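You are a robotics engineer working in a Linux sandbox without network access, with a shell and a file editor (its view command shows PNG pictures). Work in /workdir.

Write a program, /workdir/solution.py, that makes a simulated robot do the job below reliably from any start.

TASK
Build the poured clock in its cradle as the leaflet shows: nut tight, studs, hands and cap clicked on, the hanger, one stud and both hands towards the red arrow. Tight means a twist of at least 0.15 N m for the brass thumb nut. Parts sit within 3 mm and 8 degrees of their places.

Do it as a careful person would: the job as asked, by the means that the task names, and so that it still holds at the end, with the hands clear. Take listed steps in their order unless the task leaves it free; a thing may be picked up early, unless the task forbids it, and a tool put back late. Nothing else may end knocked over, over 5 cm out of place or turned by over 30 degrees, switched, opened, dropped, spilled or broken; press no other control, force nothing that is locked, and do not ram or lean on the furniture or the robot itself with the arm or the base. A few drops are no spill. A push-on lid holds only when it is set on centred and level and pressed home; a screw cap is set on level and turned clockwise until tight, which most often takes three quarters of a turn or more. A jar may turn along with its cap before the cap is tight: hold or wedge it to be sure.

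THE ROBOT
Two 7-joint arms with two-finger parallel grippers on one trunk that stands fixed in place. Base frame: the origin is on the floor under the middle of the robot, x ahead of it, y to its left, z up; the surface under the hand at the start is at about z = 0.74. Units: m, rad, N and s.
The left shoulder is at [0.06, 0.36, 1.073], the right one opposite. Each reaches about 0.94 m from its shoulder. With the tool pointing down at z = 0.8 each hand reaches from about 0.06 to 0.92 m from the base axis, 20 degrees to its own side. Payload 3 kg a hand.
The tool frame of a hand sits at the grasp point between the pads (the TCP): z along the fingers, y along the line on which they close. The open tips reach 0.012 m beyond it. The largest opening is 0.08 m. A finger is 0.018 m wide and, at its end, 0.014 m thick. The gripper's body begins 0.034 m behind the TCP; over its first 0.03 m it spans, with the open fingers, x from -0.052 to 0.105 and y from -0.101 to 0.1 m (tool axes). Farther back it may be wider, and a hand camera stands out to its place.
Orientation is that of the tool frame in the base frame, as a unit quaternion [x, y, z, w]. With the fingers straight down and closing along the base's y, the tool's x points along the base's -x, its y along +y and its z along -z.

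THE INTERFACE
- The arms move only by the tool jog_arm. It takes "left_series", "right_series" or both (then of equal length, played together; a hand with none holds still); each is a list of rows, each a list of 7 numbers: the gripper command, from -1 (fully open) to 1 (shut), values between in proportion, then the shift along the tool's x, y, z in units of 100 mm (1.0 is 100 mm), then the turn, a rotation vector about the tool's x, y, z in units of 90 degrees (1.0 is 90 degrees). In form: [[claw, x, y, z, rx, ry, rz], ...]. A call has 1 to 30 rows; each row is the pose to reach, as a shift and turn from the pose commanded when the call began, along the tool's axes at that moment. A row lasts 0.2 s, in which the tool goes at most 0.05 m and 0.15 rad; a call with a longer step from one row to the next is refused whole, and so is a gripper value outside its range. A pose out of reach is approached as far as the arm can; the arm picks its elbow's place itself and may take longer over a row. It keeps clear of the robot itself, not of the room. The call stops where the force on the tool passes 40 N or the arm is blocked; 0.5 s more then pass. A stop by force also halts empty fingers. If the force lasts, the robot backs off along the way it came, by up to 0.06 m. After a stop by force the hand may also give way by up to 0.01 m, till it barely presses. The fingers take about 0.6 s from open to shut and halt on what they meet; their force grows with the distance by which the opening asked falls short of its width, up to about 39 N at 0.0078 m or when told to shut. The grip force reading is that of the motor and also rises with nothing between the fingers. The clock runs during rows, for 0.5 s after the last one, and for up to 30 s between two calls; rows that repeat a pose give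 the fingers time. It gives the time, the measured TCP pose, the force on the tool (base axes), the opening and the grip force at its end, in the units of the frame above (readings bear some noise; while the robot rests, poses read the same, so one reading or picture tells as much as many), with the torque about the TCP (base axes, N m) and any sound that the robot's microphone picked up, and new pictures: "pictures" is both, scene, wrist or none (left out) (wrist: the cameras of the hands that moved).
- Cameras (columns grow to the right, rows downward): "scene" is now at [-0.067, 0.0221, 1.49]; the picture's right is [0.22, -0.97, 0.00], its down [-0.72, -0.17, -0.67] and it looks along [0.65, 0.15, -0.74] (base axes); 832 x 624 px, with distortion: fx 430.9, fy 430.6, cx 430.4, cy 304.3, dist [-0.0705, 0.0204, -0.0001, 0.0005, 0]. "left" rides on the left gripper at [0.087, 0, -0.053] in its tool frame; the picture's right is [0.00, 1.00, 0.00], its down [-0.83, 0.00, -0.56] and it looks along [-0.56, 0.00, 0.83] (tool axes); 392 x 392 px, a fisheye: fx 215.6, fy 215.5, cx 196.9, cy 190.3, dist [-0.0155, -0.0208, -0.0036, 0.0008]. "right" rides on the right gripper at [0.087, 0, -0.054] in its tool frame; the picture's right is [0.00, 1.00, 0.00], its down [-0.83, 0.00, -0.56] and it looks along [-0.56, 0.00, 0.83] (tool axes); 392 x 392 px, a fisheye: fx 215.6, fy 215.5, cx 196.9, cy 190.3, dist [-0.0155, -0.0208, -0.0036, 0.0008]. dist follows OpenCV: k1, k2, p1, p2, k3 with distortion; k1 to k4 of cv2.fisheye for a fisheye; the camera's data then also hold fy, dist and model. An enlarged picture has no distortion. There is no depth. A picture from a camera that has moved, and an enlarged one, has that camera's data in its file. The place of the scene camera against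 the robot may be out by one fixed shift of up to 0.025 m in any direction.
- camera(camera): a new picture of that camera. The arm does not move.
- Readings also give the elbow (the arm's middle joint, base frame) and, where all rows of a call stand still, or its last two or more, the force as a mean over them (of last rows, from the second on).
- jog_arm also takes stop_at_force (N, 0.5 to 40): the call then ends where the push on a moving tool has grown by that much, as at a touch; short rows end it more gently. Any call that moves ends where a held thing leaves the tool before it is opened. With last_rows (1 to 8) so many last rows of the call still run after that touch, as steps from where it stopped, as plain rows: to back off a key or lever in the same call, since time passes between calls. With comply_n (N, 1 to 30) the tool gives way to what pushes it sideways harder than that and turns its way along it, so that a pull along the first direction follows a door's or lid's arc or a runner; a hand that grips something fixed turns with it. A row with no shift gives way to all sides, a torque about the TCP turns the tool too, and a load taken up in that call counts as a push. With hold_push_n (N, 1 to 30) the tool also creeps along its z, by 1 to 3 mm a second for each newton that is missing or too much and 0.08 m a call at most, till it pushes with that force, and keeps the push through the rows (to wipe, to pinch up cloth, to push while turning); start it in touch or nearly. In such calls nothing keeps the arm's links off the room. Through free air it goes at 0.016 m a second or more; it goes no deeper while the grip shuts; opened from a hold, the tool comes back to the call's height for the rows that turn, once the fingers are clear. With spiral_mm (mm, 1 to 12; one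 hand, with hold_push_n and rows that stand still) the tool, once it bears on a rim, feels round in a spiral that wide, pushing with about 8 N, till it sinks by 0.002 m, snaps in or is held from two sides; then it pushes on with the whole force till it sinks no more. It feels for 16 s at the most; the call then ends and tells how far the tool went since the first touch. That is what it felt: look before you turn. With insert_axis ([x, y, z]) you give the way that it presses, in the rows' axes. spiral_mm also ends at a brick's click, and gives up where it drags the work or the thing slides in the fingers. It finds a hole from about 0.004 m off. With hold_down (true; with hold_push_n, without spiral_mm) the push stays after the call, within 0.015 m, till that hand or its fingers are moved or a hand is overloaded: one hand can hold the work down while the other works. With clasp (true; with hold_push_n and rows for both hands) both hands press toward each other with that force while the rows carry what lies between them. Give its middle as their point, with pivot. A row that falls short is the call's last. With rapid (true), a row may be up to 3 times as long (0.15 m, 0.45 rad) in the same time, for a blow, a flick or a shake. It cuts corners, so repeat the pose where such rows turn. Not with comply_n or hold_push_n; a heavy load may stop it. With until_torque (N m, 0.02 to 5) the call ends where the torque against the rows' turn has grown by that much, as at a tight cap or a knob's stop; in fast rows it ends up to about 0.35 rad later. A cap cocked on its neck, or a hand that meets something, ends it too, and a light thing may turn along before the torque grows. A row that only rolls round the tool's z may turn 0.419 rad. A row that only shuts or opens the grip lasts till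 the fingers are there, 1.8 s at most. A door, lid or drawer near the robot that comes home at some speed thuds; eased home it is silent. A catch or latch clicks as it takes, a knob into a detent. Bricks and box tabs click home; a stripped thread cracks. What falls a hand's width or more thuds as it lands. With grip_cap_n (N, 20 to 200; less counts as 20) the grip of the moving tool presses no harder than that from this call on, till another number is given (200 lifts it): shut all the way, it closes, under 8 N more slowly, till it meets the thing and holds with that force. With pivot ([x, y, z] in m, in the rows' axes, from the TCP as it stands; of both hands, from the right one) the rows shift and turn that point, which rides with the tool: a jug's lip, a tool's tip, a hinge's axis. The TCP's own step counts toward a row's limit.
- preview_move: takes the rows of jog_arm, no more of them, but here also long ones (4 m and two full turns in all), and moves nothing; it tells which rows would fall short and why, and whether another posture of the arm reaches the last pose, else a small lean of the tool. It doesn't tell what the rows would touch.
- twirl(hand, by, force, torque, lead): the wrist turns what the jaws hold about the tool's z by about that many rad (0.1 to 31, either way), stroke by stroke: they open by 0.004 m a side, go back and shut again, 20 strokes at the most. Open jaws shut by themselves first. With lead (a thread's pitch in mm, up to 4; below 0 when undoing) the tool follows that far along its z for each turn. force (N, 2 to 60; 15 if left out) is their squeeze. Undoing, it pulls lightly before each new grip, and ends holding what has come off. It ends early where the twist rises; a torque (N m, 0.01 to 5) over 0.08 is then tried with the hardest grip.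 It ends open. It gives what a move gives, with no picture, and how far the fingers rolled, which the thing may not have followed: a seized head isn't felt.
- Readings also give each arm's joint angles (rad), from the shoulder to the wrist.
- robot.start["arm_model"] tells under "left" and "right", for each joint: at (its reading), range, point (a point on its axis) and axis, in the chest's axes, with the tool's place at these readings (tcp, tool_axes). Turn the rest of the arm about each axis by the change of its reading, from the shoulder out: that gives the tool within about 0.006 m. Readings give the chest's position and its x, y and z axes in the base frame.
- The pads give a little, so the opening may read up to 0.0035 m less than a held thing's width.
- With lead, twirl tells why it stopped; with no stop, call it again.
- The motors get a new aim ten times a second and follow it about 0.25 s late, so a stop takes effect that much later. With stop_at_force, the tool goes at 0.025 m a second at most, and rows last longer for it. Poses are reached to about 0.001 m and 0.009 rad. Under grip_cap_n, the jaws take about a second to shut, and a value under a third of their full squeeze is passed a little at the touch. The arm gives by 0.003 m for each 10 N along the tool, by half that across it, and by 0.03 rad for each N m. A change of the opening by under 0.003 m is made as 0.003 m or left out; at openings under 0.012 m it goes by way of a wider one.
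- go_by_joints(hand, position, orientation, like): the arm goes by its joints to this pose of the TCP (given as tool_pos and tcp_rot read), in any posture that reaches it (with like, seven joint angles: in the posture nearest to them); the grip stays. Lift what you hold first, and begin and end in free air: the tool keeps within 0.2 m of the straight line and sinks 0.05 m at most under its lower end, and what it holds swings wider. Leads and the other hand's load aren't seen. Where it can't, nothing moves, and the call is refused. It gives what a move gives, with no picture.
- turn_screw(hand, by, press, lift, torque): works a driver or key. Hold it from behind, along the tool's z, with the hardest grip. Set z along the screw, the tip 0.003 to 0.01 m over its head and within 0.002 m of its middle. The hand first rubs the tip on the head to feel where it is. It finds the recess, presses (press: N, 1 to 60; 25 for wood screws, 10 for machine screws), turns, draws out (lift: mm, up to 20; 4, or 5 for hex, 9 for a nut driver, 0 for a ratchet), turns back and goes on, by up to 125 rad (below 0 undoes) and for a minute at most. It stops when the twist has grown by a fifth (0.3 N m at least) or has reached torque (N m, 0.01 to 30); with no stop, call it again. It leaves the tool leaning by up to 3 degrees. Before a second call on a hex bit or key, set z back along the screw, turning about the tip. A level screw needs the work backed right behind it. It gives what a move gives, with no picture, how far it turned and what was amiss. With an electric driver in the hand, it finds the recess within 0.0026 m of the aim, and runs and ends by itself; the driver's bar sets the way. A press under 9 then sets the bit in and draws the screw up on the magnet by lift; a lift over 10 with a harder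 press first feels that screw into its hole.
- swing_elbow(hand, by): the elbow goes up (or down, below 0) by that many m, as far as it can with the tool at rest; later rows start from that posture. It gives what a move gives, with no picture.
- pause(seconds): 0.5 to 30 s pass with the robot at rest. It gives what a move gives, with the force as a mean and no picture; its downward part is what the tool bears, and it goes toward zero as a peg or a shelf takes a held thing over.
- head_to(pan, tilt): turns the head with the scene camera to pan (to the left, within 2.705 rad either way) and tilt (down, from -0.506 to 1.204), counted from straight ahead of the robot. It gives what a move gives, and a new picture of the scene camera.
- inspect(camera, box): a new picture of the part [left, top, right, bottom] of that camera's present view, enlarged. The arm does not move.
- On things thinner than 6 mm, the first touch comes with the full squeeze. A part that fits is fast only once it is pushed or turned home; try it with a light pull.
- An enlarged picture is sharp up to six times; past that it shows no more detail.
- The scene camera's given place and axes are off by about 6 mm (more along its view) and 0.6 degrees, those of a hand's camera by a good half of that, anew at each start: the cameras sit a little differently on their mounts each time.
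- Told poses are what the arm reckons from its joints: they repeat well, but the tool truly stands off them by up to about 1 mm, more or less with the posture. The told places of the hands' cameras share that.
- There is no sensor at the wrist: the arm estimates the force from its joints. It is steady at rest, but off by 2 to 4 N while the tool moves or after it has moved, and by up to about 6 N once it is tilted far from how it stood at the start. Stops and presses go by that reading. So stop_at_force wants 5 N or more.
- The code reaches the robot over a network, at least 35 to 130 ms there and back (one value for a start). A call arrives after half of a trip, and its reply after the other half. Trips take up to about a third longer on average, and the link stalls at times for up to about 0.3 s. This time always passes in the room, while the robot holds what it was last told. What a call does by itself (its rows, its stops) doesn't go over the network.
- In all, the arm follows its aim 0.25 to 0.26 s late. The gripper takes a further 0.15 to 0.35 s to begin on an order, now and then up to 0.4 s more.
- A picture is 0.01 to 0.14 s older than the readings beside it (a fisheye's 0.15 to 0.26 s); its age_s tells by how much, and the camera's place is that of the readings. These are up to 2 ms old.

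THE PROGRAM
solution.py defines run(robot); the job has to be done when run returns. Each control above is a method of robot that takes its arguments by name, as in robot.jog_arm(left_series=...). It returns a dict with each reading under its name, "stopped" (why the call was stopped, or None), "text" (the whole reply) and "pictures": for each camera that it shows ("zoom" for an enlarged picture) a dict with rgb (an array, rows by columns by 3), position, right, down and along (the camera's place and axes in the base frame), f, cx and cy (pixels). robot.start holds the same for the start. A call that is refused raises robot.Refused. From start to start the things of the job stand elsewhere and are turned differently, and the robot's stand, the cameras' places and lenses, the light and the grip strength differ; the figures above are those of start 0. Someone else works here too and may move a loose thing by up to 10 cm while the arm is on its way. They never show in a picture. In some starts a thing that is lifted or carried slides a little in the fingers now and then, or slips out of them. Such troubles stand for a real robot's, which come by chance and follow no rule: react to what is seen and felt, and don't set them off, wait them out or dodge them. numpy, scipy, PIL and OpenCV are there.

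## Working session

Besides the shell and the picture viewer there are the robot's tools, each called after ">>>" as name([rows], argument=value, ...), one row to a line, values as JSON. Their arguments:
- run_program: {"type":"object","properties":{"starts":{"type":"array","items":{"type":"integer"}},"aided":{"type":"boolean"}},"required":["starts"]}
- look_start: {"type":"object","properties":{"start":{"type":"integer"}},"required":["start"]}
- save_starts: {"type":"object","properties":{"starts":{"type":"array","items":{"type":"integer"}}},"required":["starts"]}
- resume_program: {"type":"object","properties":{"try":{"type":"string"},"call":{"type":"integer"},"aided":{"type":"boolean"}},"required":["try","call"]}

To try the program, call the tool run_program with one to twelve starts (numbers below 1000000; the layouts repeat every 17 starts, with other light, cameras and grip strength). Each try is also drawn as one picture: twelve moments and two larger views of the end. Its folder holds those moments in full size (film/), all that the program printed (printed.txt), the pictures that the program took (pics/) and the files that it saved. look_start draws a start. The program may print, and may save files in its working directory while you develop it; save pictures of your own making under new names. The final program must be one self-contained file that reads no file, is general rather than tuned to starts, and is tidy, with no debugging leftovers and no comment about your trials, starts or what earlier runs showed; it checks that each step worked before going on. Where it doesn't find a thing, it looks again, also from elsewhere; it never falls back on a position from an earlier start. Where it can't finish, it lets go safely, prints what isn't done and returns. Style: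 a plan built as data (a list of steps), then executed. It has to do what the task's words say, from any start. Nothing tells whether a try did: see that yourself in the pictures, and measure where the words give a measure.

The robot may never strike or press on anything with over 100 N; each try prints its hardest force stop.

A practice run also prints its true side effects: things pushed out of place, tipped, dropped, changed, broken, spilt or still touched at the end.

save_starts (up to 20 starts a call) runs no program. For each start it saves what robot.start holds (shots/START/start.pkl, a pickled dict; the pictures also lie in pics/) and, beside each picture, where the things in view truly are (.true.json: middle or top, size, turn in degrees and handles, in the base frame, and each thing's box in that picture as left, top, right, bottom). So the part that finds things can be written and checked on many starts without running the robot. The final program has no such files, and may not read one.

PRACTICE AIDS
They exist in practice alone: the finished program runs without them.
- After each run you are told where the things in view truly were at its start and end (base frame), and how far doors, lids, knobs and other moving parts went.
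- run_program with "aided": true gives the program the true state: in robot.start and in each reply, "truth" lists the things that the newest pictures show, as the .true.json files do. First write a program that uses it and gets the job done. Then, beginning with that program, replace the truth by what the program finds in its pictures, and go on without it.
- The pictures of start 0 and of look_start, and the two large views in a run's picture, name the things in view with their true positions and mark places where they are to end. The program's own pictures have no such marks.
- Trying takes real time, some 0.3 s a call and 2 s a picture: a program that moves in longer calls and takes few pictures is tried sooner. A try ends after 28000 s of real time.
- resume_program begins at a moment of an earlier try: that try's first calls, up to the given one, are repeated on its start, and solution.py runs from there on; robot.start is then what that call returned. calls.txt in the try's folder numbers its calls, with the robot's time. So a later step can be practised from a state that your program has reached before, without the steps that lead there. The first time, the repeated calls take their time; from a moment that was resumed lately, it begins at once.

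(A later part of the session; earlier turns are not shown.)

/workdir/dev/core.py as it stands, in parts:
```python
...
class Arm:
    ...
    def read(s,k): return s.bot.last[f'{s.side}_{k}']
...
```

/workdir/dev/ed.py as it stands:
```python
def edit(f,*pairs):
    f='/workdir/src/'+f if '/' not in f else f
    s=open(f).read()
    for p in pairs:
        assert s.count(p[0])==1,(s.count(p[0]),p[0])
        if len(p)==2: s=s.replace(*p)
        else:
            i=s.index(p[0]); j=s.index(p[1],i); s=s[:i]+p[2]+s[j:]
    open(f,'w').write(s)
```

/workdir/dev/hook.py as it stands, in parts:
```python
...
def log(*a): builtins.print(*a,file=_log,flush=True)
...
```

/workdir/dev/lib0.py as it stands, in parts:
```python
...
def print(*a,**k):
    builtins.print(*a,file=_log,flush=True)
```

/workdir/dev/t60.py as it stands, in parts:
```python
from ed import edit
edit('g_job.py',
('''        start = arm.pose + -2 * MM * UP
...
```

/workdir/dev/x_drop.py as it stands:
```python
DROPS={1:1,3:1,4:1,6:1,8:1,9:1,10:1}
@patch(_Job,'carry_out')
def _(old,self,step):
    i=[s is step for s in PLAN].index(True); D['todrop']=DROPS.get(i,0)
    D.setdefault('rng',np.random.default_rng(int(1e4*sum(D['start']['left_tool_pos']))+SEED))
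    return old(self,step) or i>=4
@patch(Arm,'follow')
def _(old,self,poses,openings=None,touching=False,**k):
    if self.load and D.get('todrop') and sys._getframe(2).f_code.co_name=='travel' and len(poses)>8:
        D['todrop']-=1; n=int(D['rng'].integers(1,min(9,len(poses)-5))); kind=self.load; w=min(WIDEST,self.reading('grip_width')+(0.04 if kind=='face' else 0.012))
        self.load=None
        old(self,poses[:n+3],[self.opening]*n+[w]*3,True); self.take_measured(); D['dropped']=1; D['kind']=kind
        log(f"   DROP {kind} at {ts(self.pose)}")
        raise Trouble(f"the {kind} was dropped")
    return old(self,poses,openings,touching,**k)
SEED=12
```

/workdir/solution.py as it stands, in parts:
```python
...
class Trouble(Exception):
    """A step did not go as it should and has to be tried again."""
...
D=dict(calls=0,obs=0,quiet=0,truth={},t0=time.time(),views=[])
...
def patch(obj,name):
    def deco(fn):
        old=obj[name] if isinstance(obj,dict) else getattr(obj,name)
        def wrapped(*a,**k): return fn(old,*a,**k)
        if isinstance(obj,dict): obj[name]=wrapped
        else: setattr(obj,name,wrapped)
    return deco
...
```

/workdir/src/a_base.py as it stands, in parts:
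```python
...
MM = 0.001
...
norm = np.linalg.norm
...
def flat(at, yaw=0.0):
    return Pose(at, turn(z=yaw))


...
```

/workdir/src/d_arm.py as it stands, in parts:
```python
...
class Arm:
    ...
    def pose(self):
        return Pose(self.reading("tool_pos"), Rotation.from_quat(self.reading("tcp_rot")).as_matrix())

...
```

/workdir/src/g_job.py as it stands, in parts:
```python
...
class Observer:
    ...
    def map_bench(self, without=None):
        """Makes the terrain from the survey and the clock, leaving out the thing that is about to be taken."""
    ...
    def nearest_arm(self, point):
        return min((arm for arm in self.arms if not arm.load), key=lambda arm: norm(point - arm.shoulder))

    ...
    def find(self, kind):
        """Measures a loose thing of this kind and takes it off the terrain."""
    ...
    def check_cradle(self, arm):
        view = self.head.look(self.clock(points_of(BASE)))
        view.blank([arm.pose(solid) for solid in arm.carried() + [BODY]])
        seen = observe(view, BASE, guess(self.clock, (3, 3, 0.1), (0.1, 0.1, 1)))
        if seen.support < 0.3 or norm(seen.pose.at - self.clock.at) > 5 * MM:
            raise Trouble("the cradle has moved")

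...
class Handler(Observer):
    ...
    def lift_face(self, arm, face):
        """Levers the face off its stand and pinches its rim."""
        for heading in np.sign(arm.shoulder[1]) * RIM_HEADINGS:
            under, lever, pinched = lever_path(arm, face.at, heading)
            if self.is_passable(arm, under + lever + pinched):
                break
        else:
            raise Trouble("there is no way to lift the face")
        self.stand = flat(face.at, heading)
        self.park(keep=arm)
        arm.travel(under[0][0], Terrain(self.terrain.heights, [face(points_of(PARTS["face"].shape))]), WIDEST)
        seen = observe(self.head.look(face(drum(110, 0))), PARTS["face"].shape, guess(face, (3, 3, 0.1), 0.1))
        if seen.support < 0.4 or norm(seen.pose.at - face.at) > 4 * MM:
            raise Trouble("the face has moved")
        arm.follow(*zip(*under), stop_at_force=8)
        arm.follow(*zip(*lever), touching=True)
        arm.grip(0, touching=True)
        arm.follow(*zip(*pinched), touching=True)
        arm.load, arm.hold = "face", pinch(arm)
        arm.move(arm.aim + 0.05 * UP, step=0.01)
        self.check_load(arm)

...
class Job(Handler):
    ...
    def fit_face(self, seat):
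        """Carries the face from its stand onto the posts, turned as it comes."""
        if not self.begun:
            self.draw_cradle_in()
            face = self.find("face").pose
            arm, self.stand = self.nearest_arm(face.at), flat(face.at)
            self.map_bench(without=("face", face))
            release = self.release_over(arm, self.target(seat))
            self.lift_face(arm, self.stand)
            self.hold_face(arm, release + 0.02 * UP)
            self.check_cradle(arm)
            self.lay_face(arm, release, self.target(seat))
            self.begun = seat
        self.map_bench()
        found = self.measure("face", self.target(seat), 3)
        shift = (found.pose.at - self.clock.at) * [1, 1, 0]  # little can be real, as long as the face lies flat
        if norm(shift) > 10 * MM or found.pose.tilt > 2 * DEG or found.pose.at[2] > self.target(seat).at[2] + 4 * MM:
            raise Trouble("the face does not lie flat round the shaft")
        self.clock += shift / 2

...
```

```bash
cd /workdir; dev/ob 099_start456 "[19,20,21,30,31,32]" 3 520; sed -n '/^class Head/,$p' src/e_survey.py
```

```text
class Head:
    """The head camera. Things that a hand has measured teach it where it really is."""

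    DOUBT = np.r_[[16 * MM] * 3, [0.6 * DEG] * 3]
    HALVES = [block([270, 1000], sides, [TABLE / MM]) for sides in ((-20, 690), (-640, 70))]

    def __init__(self, rig):
        self.rig, self.lessons = rig, {}
        self.optics = rig.call("head_to", pan=0.0, tilt=0.8)["pictures"]["scene"]
        self.told = self.camera = View(self.optics).camera

    def look(self, points):
        view = self.rig.zoom("scene", self.optics, self.camera.inverse(points))
        view.camera = self.camera
        return view

    def refresh(self):
        self.views = [self.look(half) for half in self.HALVES]
        self.survey = Survey(self.views)

    def learn(self, kind, seen, true):
        """Corrects the camera's place by a thing that was seen in one pose and measured in another."""
        middle, spread = PARTS[kind].middle, 4 * MM if kind == "movement" else 1.5 * MM
        ray = self.camera.inverse(seen(middle))
        self.lessons[kind] = ray / norm(ray) / spread, true(middle)

        def misses(change):
            camera = nudged(self.told, change * self.DOUBT)
            return np.concatenate([change, *(np.cross(ray, camera.inverse(at)) for ray, at in self.lessons.values())])

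        self.camera = nudged(self.told, least_squares(misses, np.zeros(6), loss="soft_l1", f_scale=2).x * self.DOUBT)
        for view in self.views:
            view.camera = self.camera
        self.survey = Survey(self.views)
```

View /tmp/m.png

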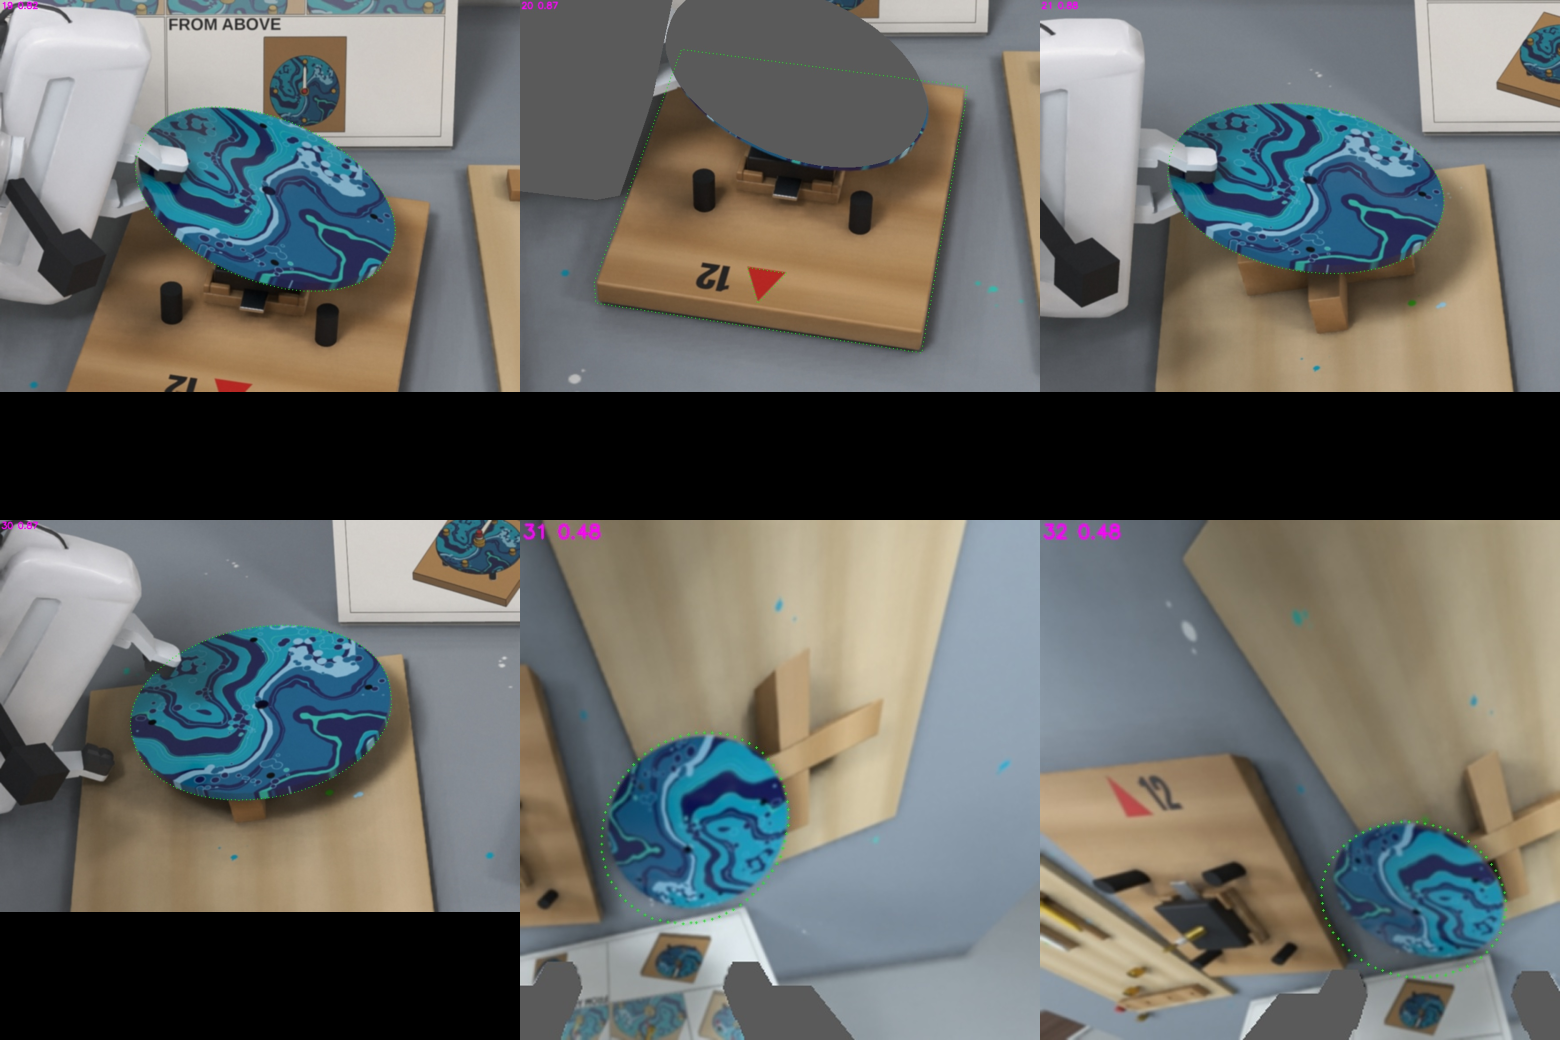

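```bash
cd /workdir; cat > /tmp/st.py <<'EOF'
import glob,re,collections,numpy as np
S=collections.defaultdict(list); M=collections.Counter(); n=0
for f in sorted(glob.glob('runs/0[6-9]*/log.txt')+glob.glob('runs/1*/log.txt')):
    t=open(f).read()
    if 'DROP' in t or '=== step 0' not in t: continue
    n+=1
    for l in t.split('\n'):
        m=re.match(r'\s+obs\d+ (\S+) s([\d.]+) .* d\[([^\]]*)\]',l)
        if m: d=np.array(m[3].split(),float); S[m[1]].append((float(m[2]),np.linalg.norm(d[:2]),abs(d[2])))
    for msg in set(re.sub(r'^>>> [^:]*: ','',l)[:70] for l in t.split('\n') if l.startswith('>>>')): M[msg]+=1
print(n)
for k,v in S.items():
    v=np.array(v); print(f"{k:34s} n{len(v):5d} s{np.percentile(v[:,0],[0,1,5,50]).round(2)} dxy{np.percentile(v[:,1],[50,95,99,100]).round(1)}")
for k,c in M.most_common(): print(c,k)
EOF
python3 /tmp/st.py
```

```text
97
calibrate<get_ready                n  194 s[0.68 0.68 0.71 0.74] dxy[3.2 6.3 7.5 8.4]
fitted<identify                    n 1487 s[0.01 0.1  0.27 0.89] dxy[ 2.9 21.9 36.6 53.9]
spot<sight                         n 3200 s[0.   0.45 0.67 0.84] dxy[0.8 2.5 3.8 8.2]
see_load<spot                      n 1488 s[0.21 0.44 0.62 0.84] dxy[0.1 0.4 2.5 3.5]
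lift_face<fit_face                 n   92 s[0.59 0.71 0.79 0.87] dxy[2.2 3.2 3.5 3.8]
hold_face<fit_face                 n  152 s[0.76 0.79 0.8  0.85] dxy[2.5 7.  8.9 9.9]
check_cradle<fit_face              n   90 s[0.57 0.59 0.62 0.89] dxy[2.1 5.  5.3 5.4]
locate_nut<look_into               n   18 s[0.07 0.07 0.07 0.75] dxy[2.6 7.1 7.3 7.4]
read_skew<align_face               n  233 s[0.85 0.89 0.9  0.95] dxy[0.7 2.  3.  3.2]
locate_nut<screw                   n  101 s[0.75 0.75 0.76 0.79] dxy[0.8 1.5 1.7 3.4]
locate_nut<fit_nut                 n   91 s[0.79 0.79 0.8  0.83] dxy[1.  2.1 2.3 2.3]
read_skew<fit_nut                  n   91 s[0.87 0.9  0.91 0.95] dxy[1.  2.  2.4 2.7]
spot<glance                        n 1084 s[0.21 0.59 0.64 0.74] dxy[0.8 1.9 2.7 4.4]
identify<measure                   n   23 s[0.5  0.57 0.84 0.86] dxy[0.  0.1 0.1 0.1]
see_load<put_down                  n   77 s[0.21 0.45 0.56 0.79] dxy[0.2 0.9 1.2 1.3]
measure_clock<survey_bench         n   17 s[0.23 0.23 0.24 0.92] dxy[20.6 25.1 25.4 25.5]
hold_face<set_aside                n    5 s[0.88 0.88 0.88 0.88] dxy[1.3 2.7 2.7 2.7]
91 >>> The clock is built.
14 the stud has slipped out of the fingers
10 the stud is not where it was seen
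10 >>> righted yellow hand
9 >>> righted white hand
8 the face has turned away from the arrow
7 the nut has slipped out of the fingers
7 the movement has slipped out of the fingers
5 the cap has slipped out of the fingers
4 the nut is not where it was seen
3 the right arm fell short
3 face over the shaft; nut tight, a stud hole to the arrow; first stud c
3 the white hand has slipped out of the fingers
3 the movement is not where it was seen
2 the cap is not where it was seen
2 the left arm fell short
2 the stud and its place are not seen where they were
2 the face is not where it was seen
2 the yellow hand is not where it was seen
2 the yellow hand has slipped out of the fingers
2 the cradle has moved
1 something is in the way at the stud
1 the right arm was stopped: stopped in row 1 (right hand): the force on
1 the stud is not in its place
1 third stud clicked in; fourth stud clicked in; yellow hand clicked on,
1 the yellow hand is not in its place
1 the face does not lie flat round the shaft
1 the fingers have missed the white hand
1 white hand clicked on, to the arrow; cap clicked on
1 the white hand is not where it was seen
1 the cradle is not to be made out
1 movement into the nest, hanger to the arrow; face over the shaft; nut 
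1 there is no way to take the movement
1 the movement and its place are not seen where they were
1 the white hand does not come within reach of its place
1 the left arm was stopped: stopped in row 11 (left hand): the force on 
1 the face is not properly between the fingers
```

```bash
cd /workdir/dev; cat > /tmp/e.py <<'EOF'
from ed import edit
edit('g_job.py',
('''        if seen.support < 0.3 or norm(seen.pose.at - self.clock.at) > 5 * MM:
''','''        if seen.support < 0.3 or norm(seen.pose.at - self.clock.at) > 9 * MM:
'''),
('''        if seen.support < 0.4 or norm(seen.pose.at - face.at) > 4 * MM:
''','''        if seen.support < 0.4 or norm(seen.pose.at - face.at) > 7 * MM:
'''),
('''        self.stand = flat(face.at, heading)
''','''        self.stand = flat(self.stand.at, heading)
'''),
('''            face = self.find("face").pose
            arm, self.stand = self.nearest_arm(face.at), flat(face.at)
            self.map_bench(without=("face", face))
''','''            face = flat(self.find("face").pose.at)
            if not self.stand or norm(face.at - self.stand.at) > 0.025:
                self.stand = face
            arm = self.nearest_arm(face.at)
            self.map_bench(without=("face", face))
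'''),
('''            self.lift_face(arm, self.stand)
''','''            self.lift_face(arm, face)
'''))
EOF
PYTHONPATH=. python3 /tmp/e.py; cd ..; grep -n "without" src/g_job.py; for r in 448 449; do grep -n "40 N\|passed\|force on the tool is" runs/099_start$r/log.txt | cut -c1-220; done; W=190 dev/lg 099_start450 5 7 | grep -B12 -A3 ">>>" | cut -c1-170 | head -120
```

```text
168:    def map_bench(self, without=None):
175:            if without and without[0] == kind:
176:                things = [pose for pose in things if off_ray(survey.eye, pose.at, without[1].at) > part.size + 4 * MM]
180:        solids += [perch(solid) for perch in self.perches.values() for solid in PERCH if perch not in (without or ())]
261:        self.map_bench(without=(kind, found.pose))
588:                self.map_bench(without=(self.begun.kind, found.pose))
756:            self.map_bench(without=("face", face))
859:        arm.move(Pose(arm.pose.at - 1.5 * MM * UP, touch.rot), touching=True)  # eases off, without a pull
448:440 993s press<click_on r [701.8 -68.6 820.1] hd 172 ln -1 rl 0 F[-1. -1.  4.] w14.6 stopped in row 2 (right hand): the force on the tool passed  
509:508 1165s press<click_on r [625.2  92.4 819.6] hd -23 ln 2 rl 0 F[-3.  1.  6.] w14.7 stopped in row 2 (right hand): the force on the tool passed  
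=== step 5 at call 304 real 789s: second stud clicked in
 survey cra:[755 91] fac:[760 93] nut:[754 92] stu:[814 75],[863 -103],[892 -132],[779 -282] yel:[661 -125] whi:[666 -184] cap:[751 -148]
 obs71 fitted<identify s0.84 [779.8 -283.8 755.1] y0.0 t0.1 d[1,-1.7 0.7]
 route 1.0s right cost 3.36 mid [6,0,9.6] pick [780.2 -283.8 770.8] hd 0 ln -30 rl 0 place [766.5 160.4 810.9] hd 31 ln -30 rl 0
 obs73 spot<sight s0.82 [780.9 -285.1 754.4] y0.0 t0.2 d[1.1 -1.4 0.8]
 obs74 spot<sight s0.51 [781.1 -283.8 753.9] y0.0 t0.4 d[0.2 1.3 0.5]
319 820s lower<close_on r [781.5 -284,777.9] hd 0 ln -30 rl 0 F[0,1,3] w23.0 
320 822s lower<close_on r [781.1 -283.6 769.3] hd 0 ln -30 rl 0 F[1,2,3] w23.0 
 obs75 see_load<spot s0.74 [7.8 0.1 13.7] y180.0 t146.3 d[0.1 0.1 0.3]
 obs76 spot<sight s0.81 [765.9 157.4 792.9] y76.2 t0.0 d[0.3 -2.8 -1,]
 dazzled
 dazzled
>>> second stud clicked in: the stud and its place are not seen where they were
 survey cra:[755 91] fac:[760 93] nut:[754 93] stu:[815 75],[864 -102],[893 -133] yel:[662 -125] whi:[667 -185] cap:[753 -148]
 dazzled
 dazzled
 obs77 see_load<spot s0.76 [7.7 0,13.8] y180.0 t145.9 d[0.1 0,0.1]
 obs78 spot<sight s0.80 [765.9 157.2 792.7] y76.2 t0.0 d[0.3 -3,-1.2]
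>>> second stud clicked in: the stud and its place are not seen where they were
344 873s lower<set_aside r [459,-1.3 810.2] hd 45 ln -34 rl 0 F[2,2,2] w11.6 
345 880s lower<set_aside r [459.4 0.6 766.3] hd 45 ln -34 rl 0 F[0,0,2] w11.6 
346 881s lower<set_aside r [459.3 0.4 764.4] hd 45 ln -34 rl 0 F[0,1,2] w11.6 
--
 route 7.4s right cost 7.15 mid [-4,0,11] pick [454.7 -5.3 755.5] hd 45 ln -20 rl 0 place [672.1 112.3 807.1] hd 151 ln 70 rl 0
 route 1.4s right cost 7.53 mid [0,0,13.1] pick [890.8 -137.2 756.2] hd 30 ln -25 rl 0 place [467.1 7.1 756.9] hd 45 ln 50 rl 0
 obs108 spot<sight s0.80 [894.9 -134.1 749.6] y0.0 t179.9 d[0.7 0.3 0.3]
 obs109 spot<sight s0.70 [896.7 -134.5 748.7] y0.1 t179.9 d[1.8 0.4 0.8]
463 1112s lower<close_on r [892.1 -136.5 763.4] hd 30 ln -25 rl 0 F[0,1,3] w22.8 
464 1114s lower<close_on r [891.9 -137,756.4] hd 30 ln -25 rl 0 F[2,1,2] w22.8 
 obs110 see_load<put_down s0.81 [-1.5 0.1 9,] y0.0 t22.7 d[0,0.1 0.3]
469 1123s lower<put_down r [467,7.9 764.9] hd 45 ln 52 rl 0 F[0,2,2] w11.2 
470 1125s lower<put_down r [468.4 6.8 756,] hd 45 ln 52 rl 0 F[0,2,4] w11.2 
 survey cra:[754 91] fac:[759 92] nut:[753 92] stu:[764 161],[813 75],[728 23],[460 2] yel:[660 -124] whi:[665 -185] cap:[750 -148]
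 obs111 fitted<identify s0.43 [464.4 4.3 749.2] y-124.1 t89.8 d[4,2.3 3.8]
 obs113 fitted<identify s0.46 [463.9 4.3 750.8] y27.5 t124.9 d[5.1 2.3 5.1]
>>> fourth stud clicked in: the stud is not where it was seen
 survey cra:[754 91] fac:[759 92] nut:[753 92] stu:[764 161],[813 75],[728 23],[490 48] yel:[660 -125] whi:[665 -184] cap:[750 -148]
 obs115 fitted<identify s0.86 [494.5 50.4 748.2] y-117.0 t89.8 d[4.1 2.4 2.8]
 route 4.4s right cost 7.16 mid [-4,0,11] pick [487.4 40.9 755.4] hd 53 ln -20 rl 0 place [672.1 112.3 807.1] hd 151 ln 70 rl 0
```

```bash
cd /workdir; for f in runs/0[5-9]*/log.txt; do grep -B2 ">>>.*has slipped" $f | grep "left the\|stopped" | grep -v '!!' | head -5 | awk -v f=$f '{print substr(f,6,12), $3, $5,$6,$7}' ; done | awk '{print $2}' | sort | uniq -c | sort -rn; grep -h -B3 ">>>.*has slipped" runs/099*/log.txt | cut -c1-150
```

```text
     57 travel<sight
      6 travel<set_aside
      6 rise<pick
      6 rise<lift
      4 travel<put_down
      4 travel<park
      3 put_down<take
      2 travel
      2 lower<set_aside
      1 rise<recover
32 62s rise<lift l [571.4 411.6 794.1] hd 8 ln -11 rl -1 F[-2.  1. -1.] w55.0  
33 65s travel<sight l [630.4 237.4 840.6] hd -6 ln -5 rl -1 F[-2. -0.  0.] w0.1 stopped in row 12 (left hand): the held thing left the tool;  J[ 0.1  
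   !! stopped in row 12 (left hand): the held thing left the tool; the commanded pose is now the measured one
>>> movement into the nest, hanger to the arrow: the movement has slipped out of the fingers
--
32 63s rise<lift l [480.7 236.5 792.1] hd -148 ln 5 rl 5 F[ 0. -0. -2.] w55.2  
33 65s travel<sight l [529.3 200.1 840.5] hd -105 ln -0 rl 6 F[ 0. -2. -1.] w0.0 stopped in row 9 (left hand): the held thing left the tool;   J[-0.1 
   !! stopped in row 9 (left hand): the held thing left the tool; the commanded pose is now the measured one
>>> movement into the nest, hanger to the arrow: the movement has slipped out of the fingers
--
264 695s rise<lift r [ 811.7 -490.7  785.1] hd 75 ln -25 rl 0 F[-0.  1. -2.] w11.3  
265 701s travel<put_down r [497.4  -8.6 839.3] hd 45 ln 46 rl 5 F[-2. -2. -0.] w0.0 stopped in row 27 (right hand): the held thing left the tool thud 
   !! stopped in row 27 (right hand): the held thing left the tool; the commanded pose is now the measured one
>>> third stud clicked in: the stud has slipped out of the fingers
--
418 992s rise<lift r [ 722.1 -345.4  798.1] hd -180 ln -1 rl -0 F[-0.  0. -0.] w14.6  
419 995s travel<sight r [ 748.8 -190.9  844.5] hd 163 ln -1 rl 0 F[-2.  0. -1.] w0.0 stopped in row 9 (right hand): the held thing left the tool; thud
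   !! stopped in row 9 (right hand): the held thing left the tool; the commanded pose is now the measured one
>>> white hand clicked on, to the arrow: the white hand has slipped out of the fingers
--
   obs10 spot<sight s0.93 [653.8 119.5 770.9] yaw -167.0 tilt 0.0 d[ 0.5  0.2 -0.6]
36 72s travel<sight l [654.  119.8 840.4] hd -32 ln -0 rl -0 F[0. 0. 1.] w0.4 stopped in row 6 (left hand): the held thing left the tool;   J[ 0.2  0.
   !! stopped in row 6 (left hand): the held thing left the tool; the commanded pose is now the measured one
>>> movement into the nest, hanger to the arrow: the movement has slipped out of the fingers
```

```bash
cd /workdir; sed 's/^SEED=12/SEED=31/' dev/x_drop.py > dev/x_drop2.py; cat >> dev/x_drop2.py <<'EOF'
@patch(_Job,'check_cradle')
def _(old,self,arm):
    D.setdefault('alarms',3*(D['rng'].random()<0.4))
    if D['alarms']:
        D['alarms']-=1; raise Trouble('forced alarm')
    return old(self,arm)
EOF
cp -r src dev/backup/src_100; EXTRA=dev/x_drop2.py SAVE=1 dev/mk 99; tail -3 solution.py
```

```text
    if D['alarms']:
        D['alarms']-=1; raise Trouble('forced alarm')
    return old(self,arm)
```

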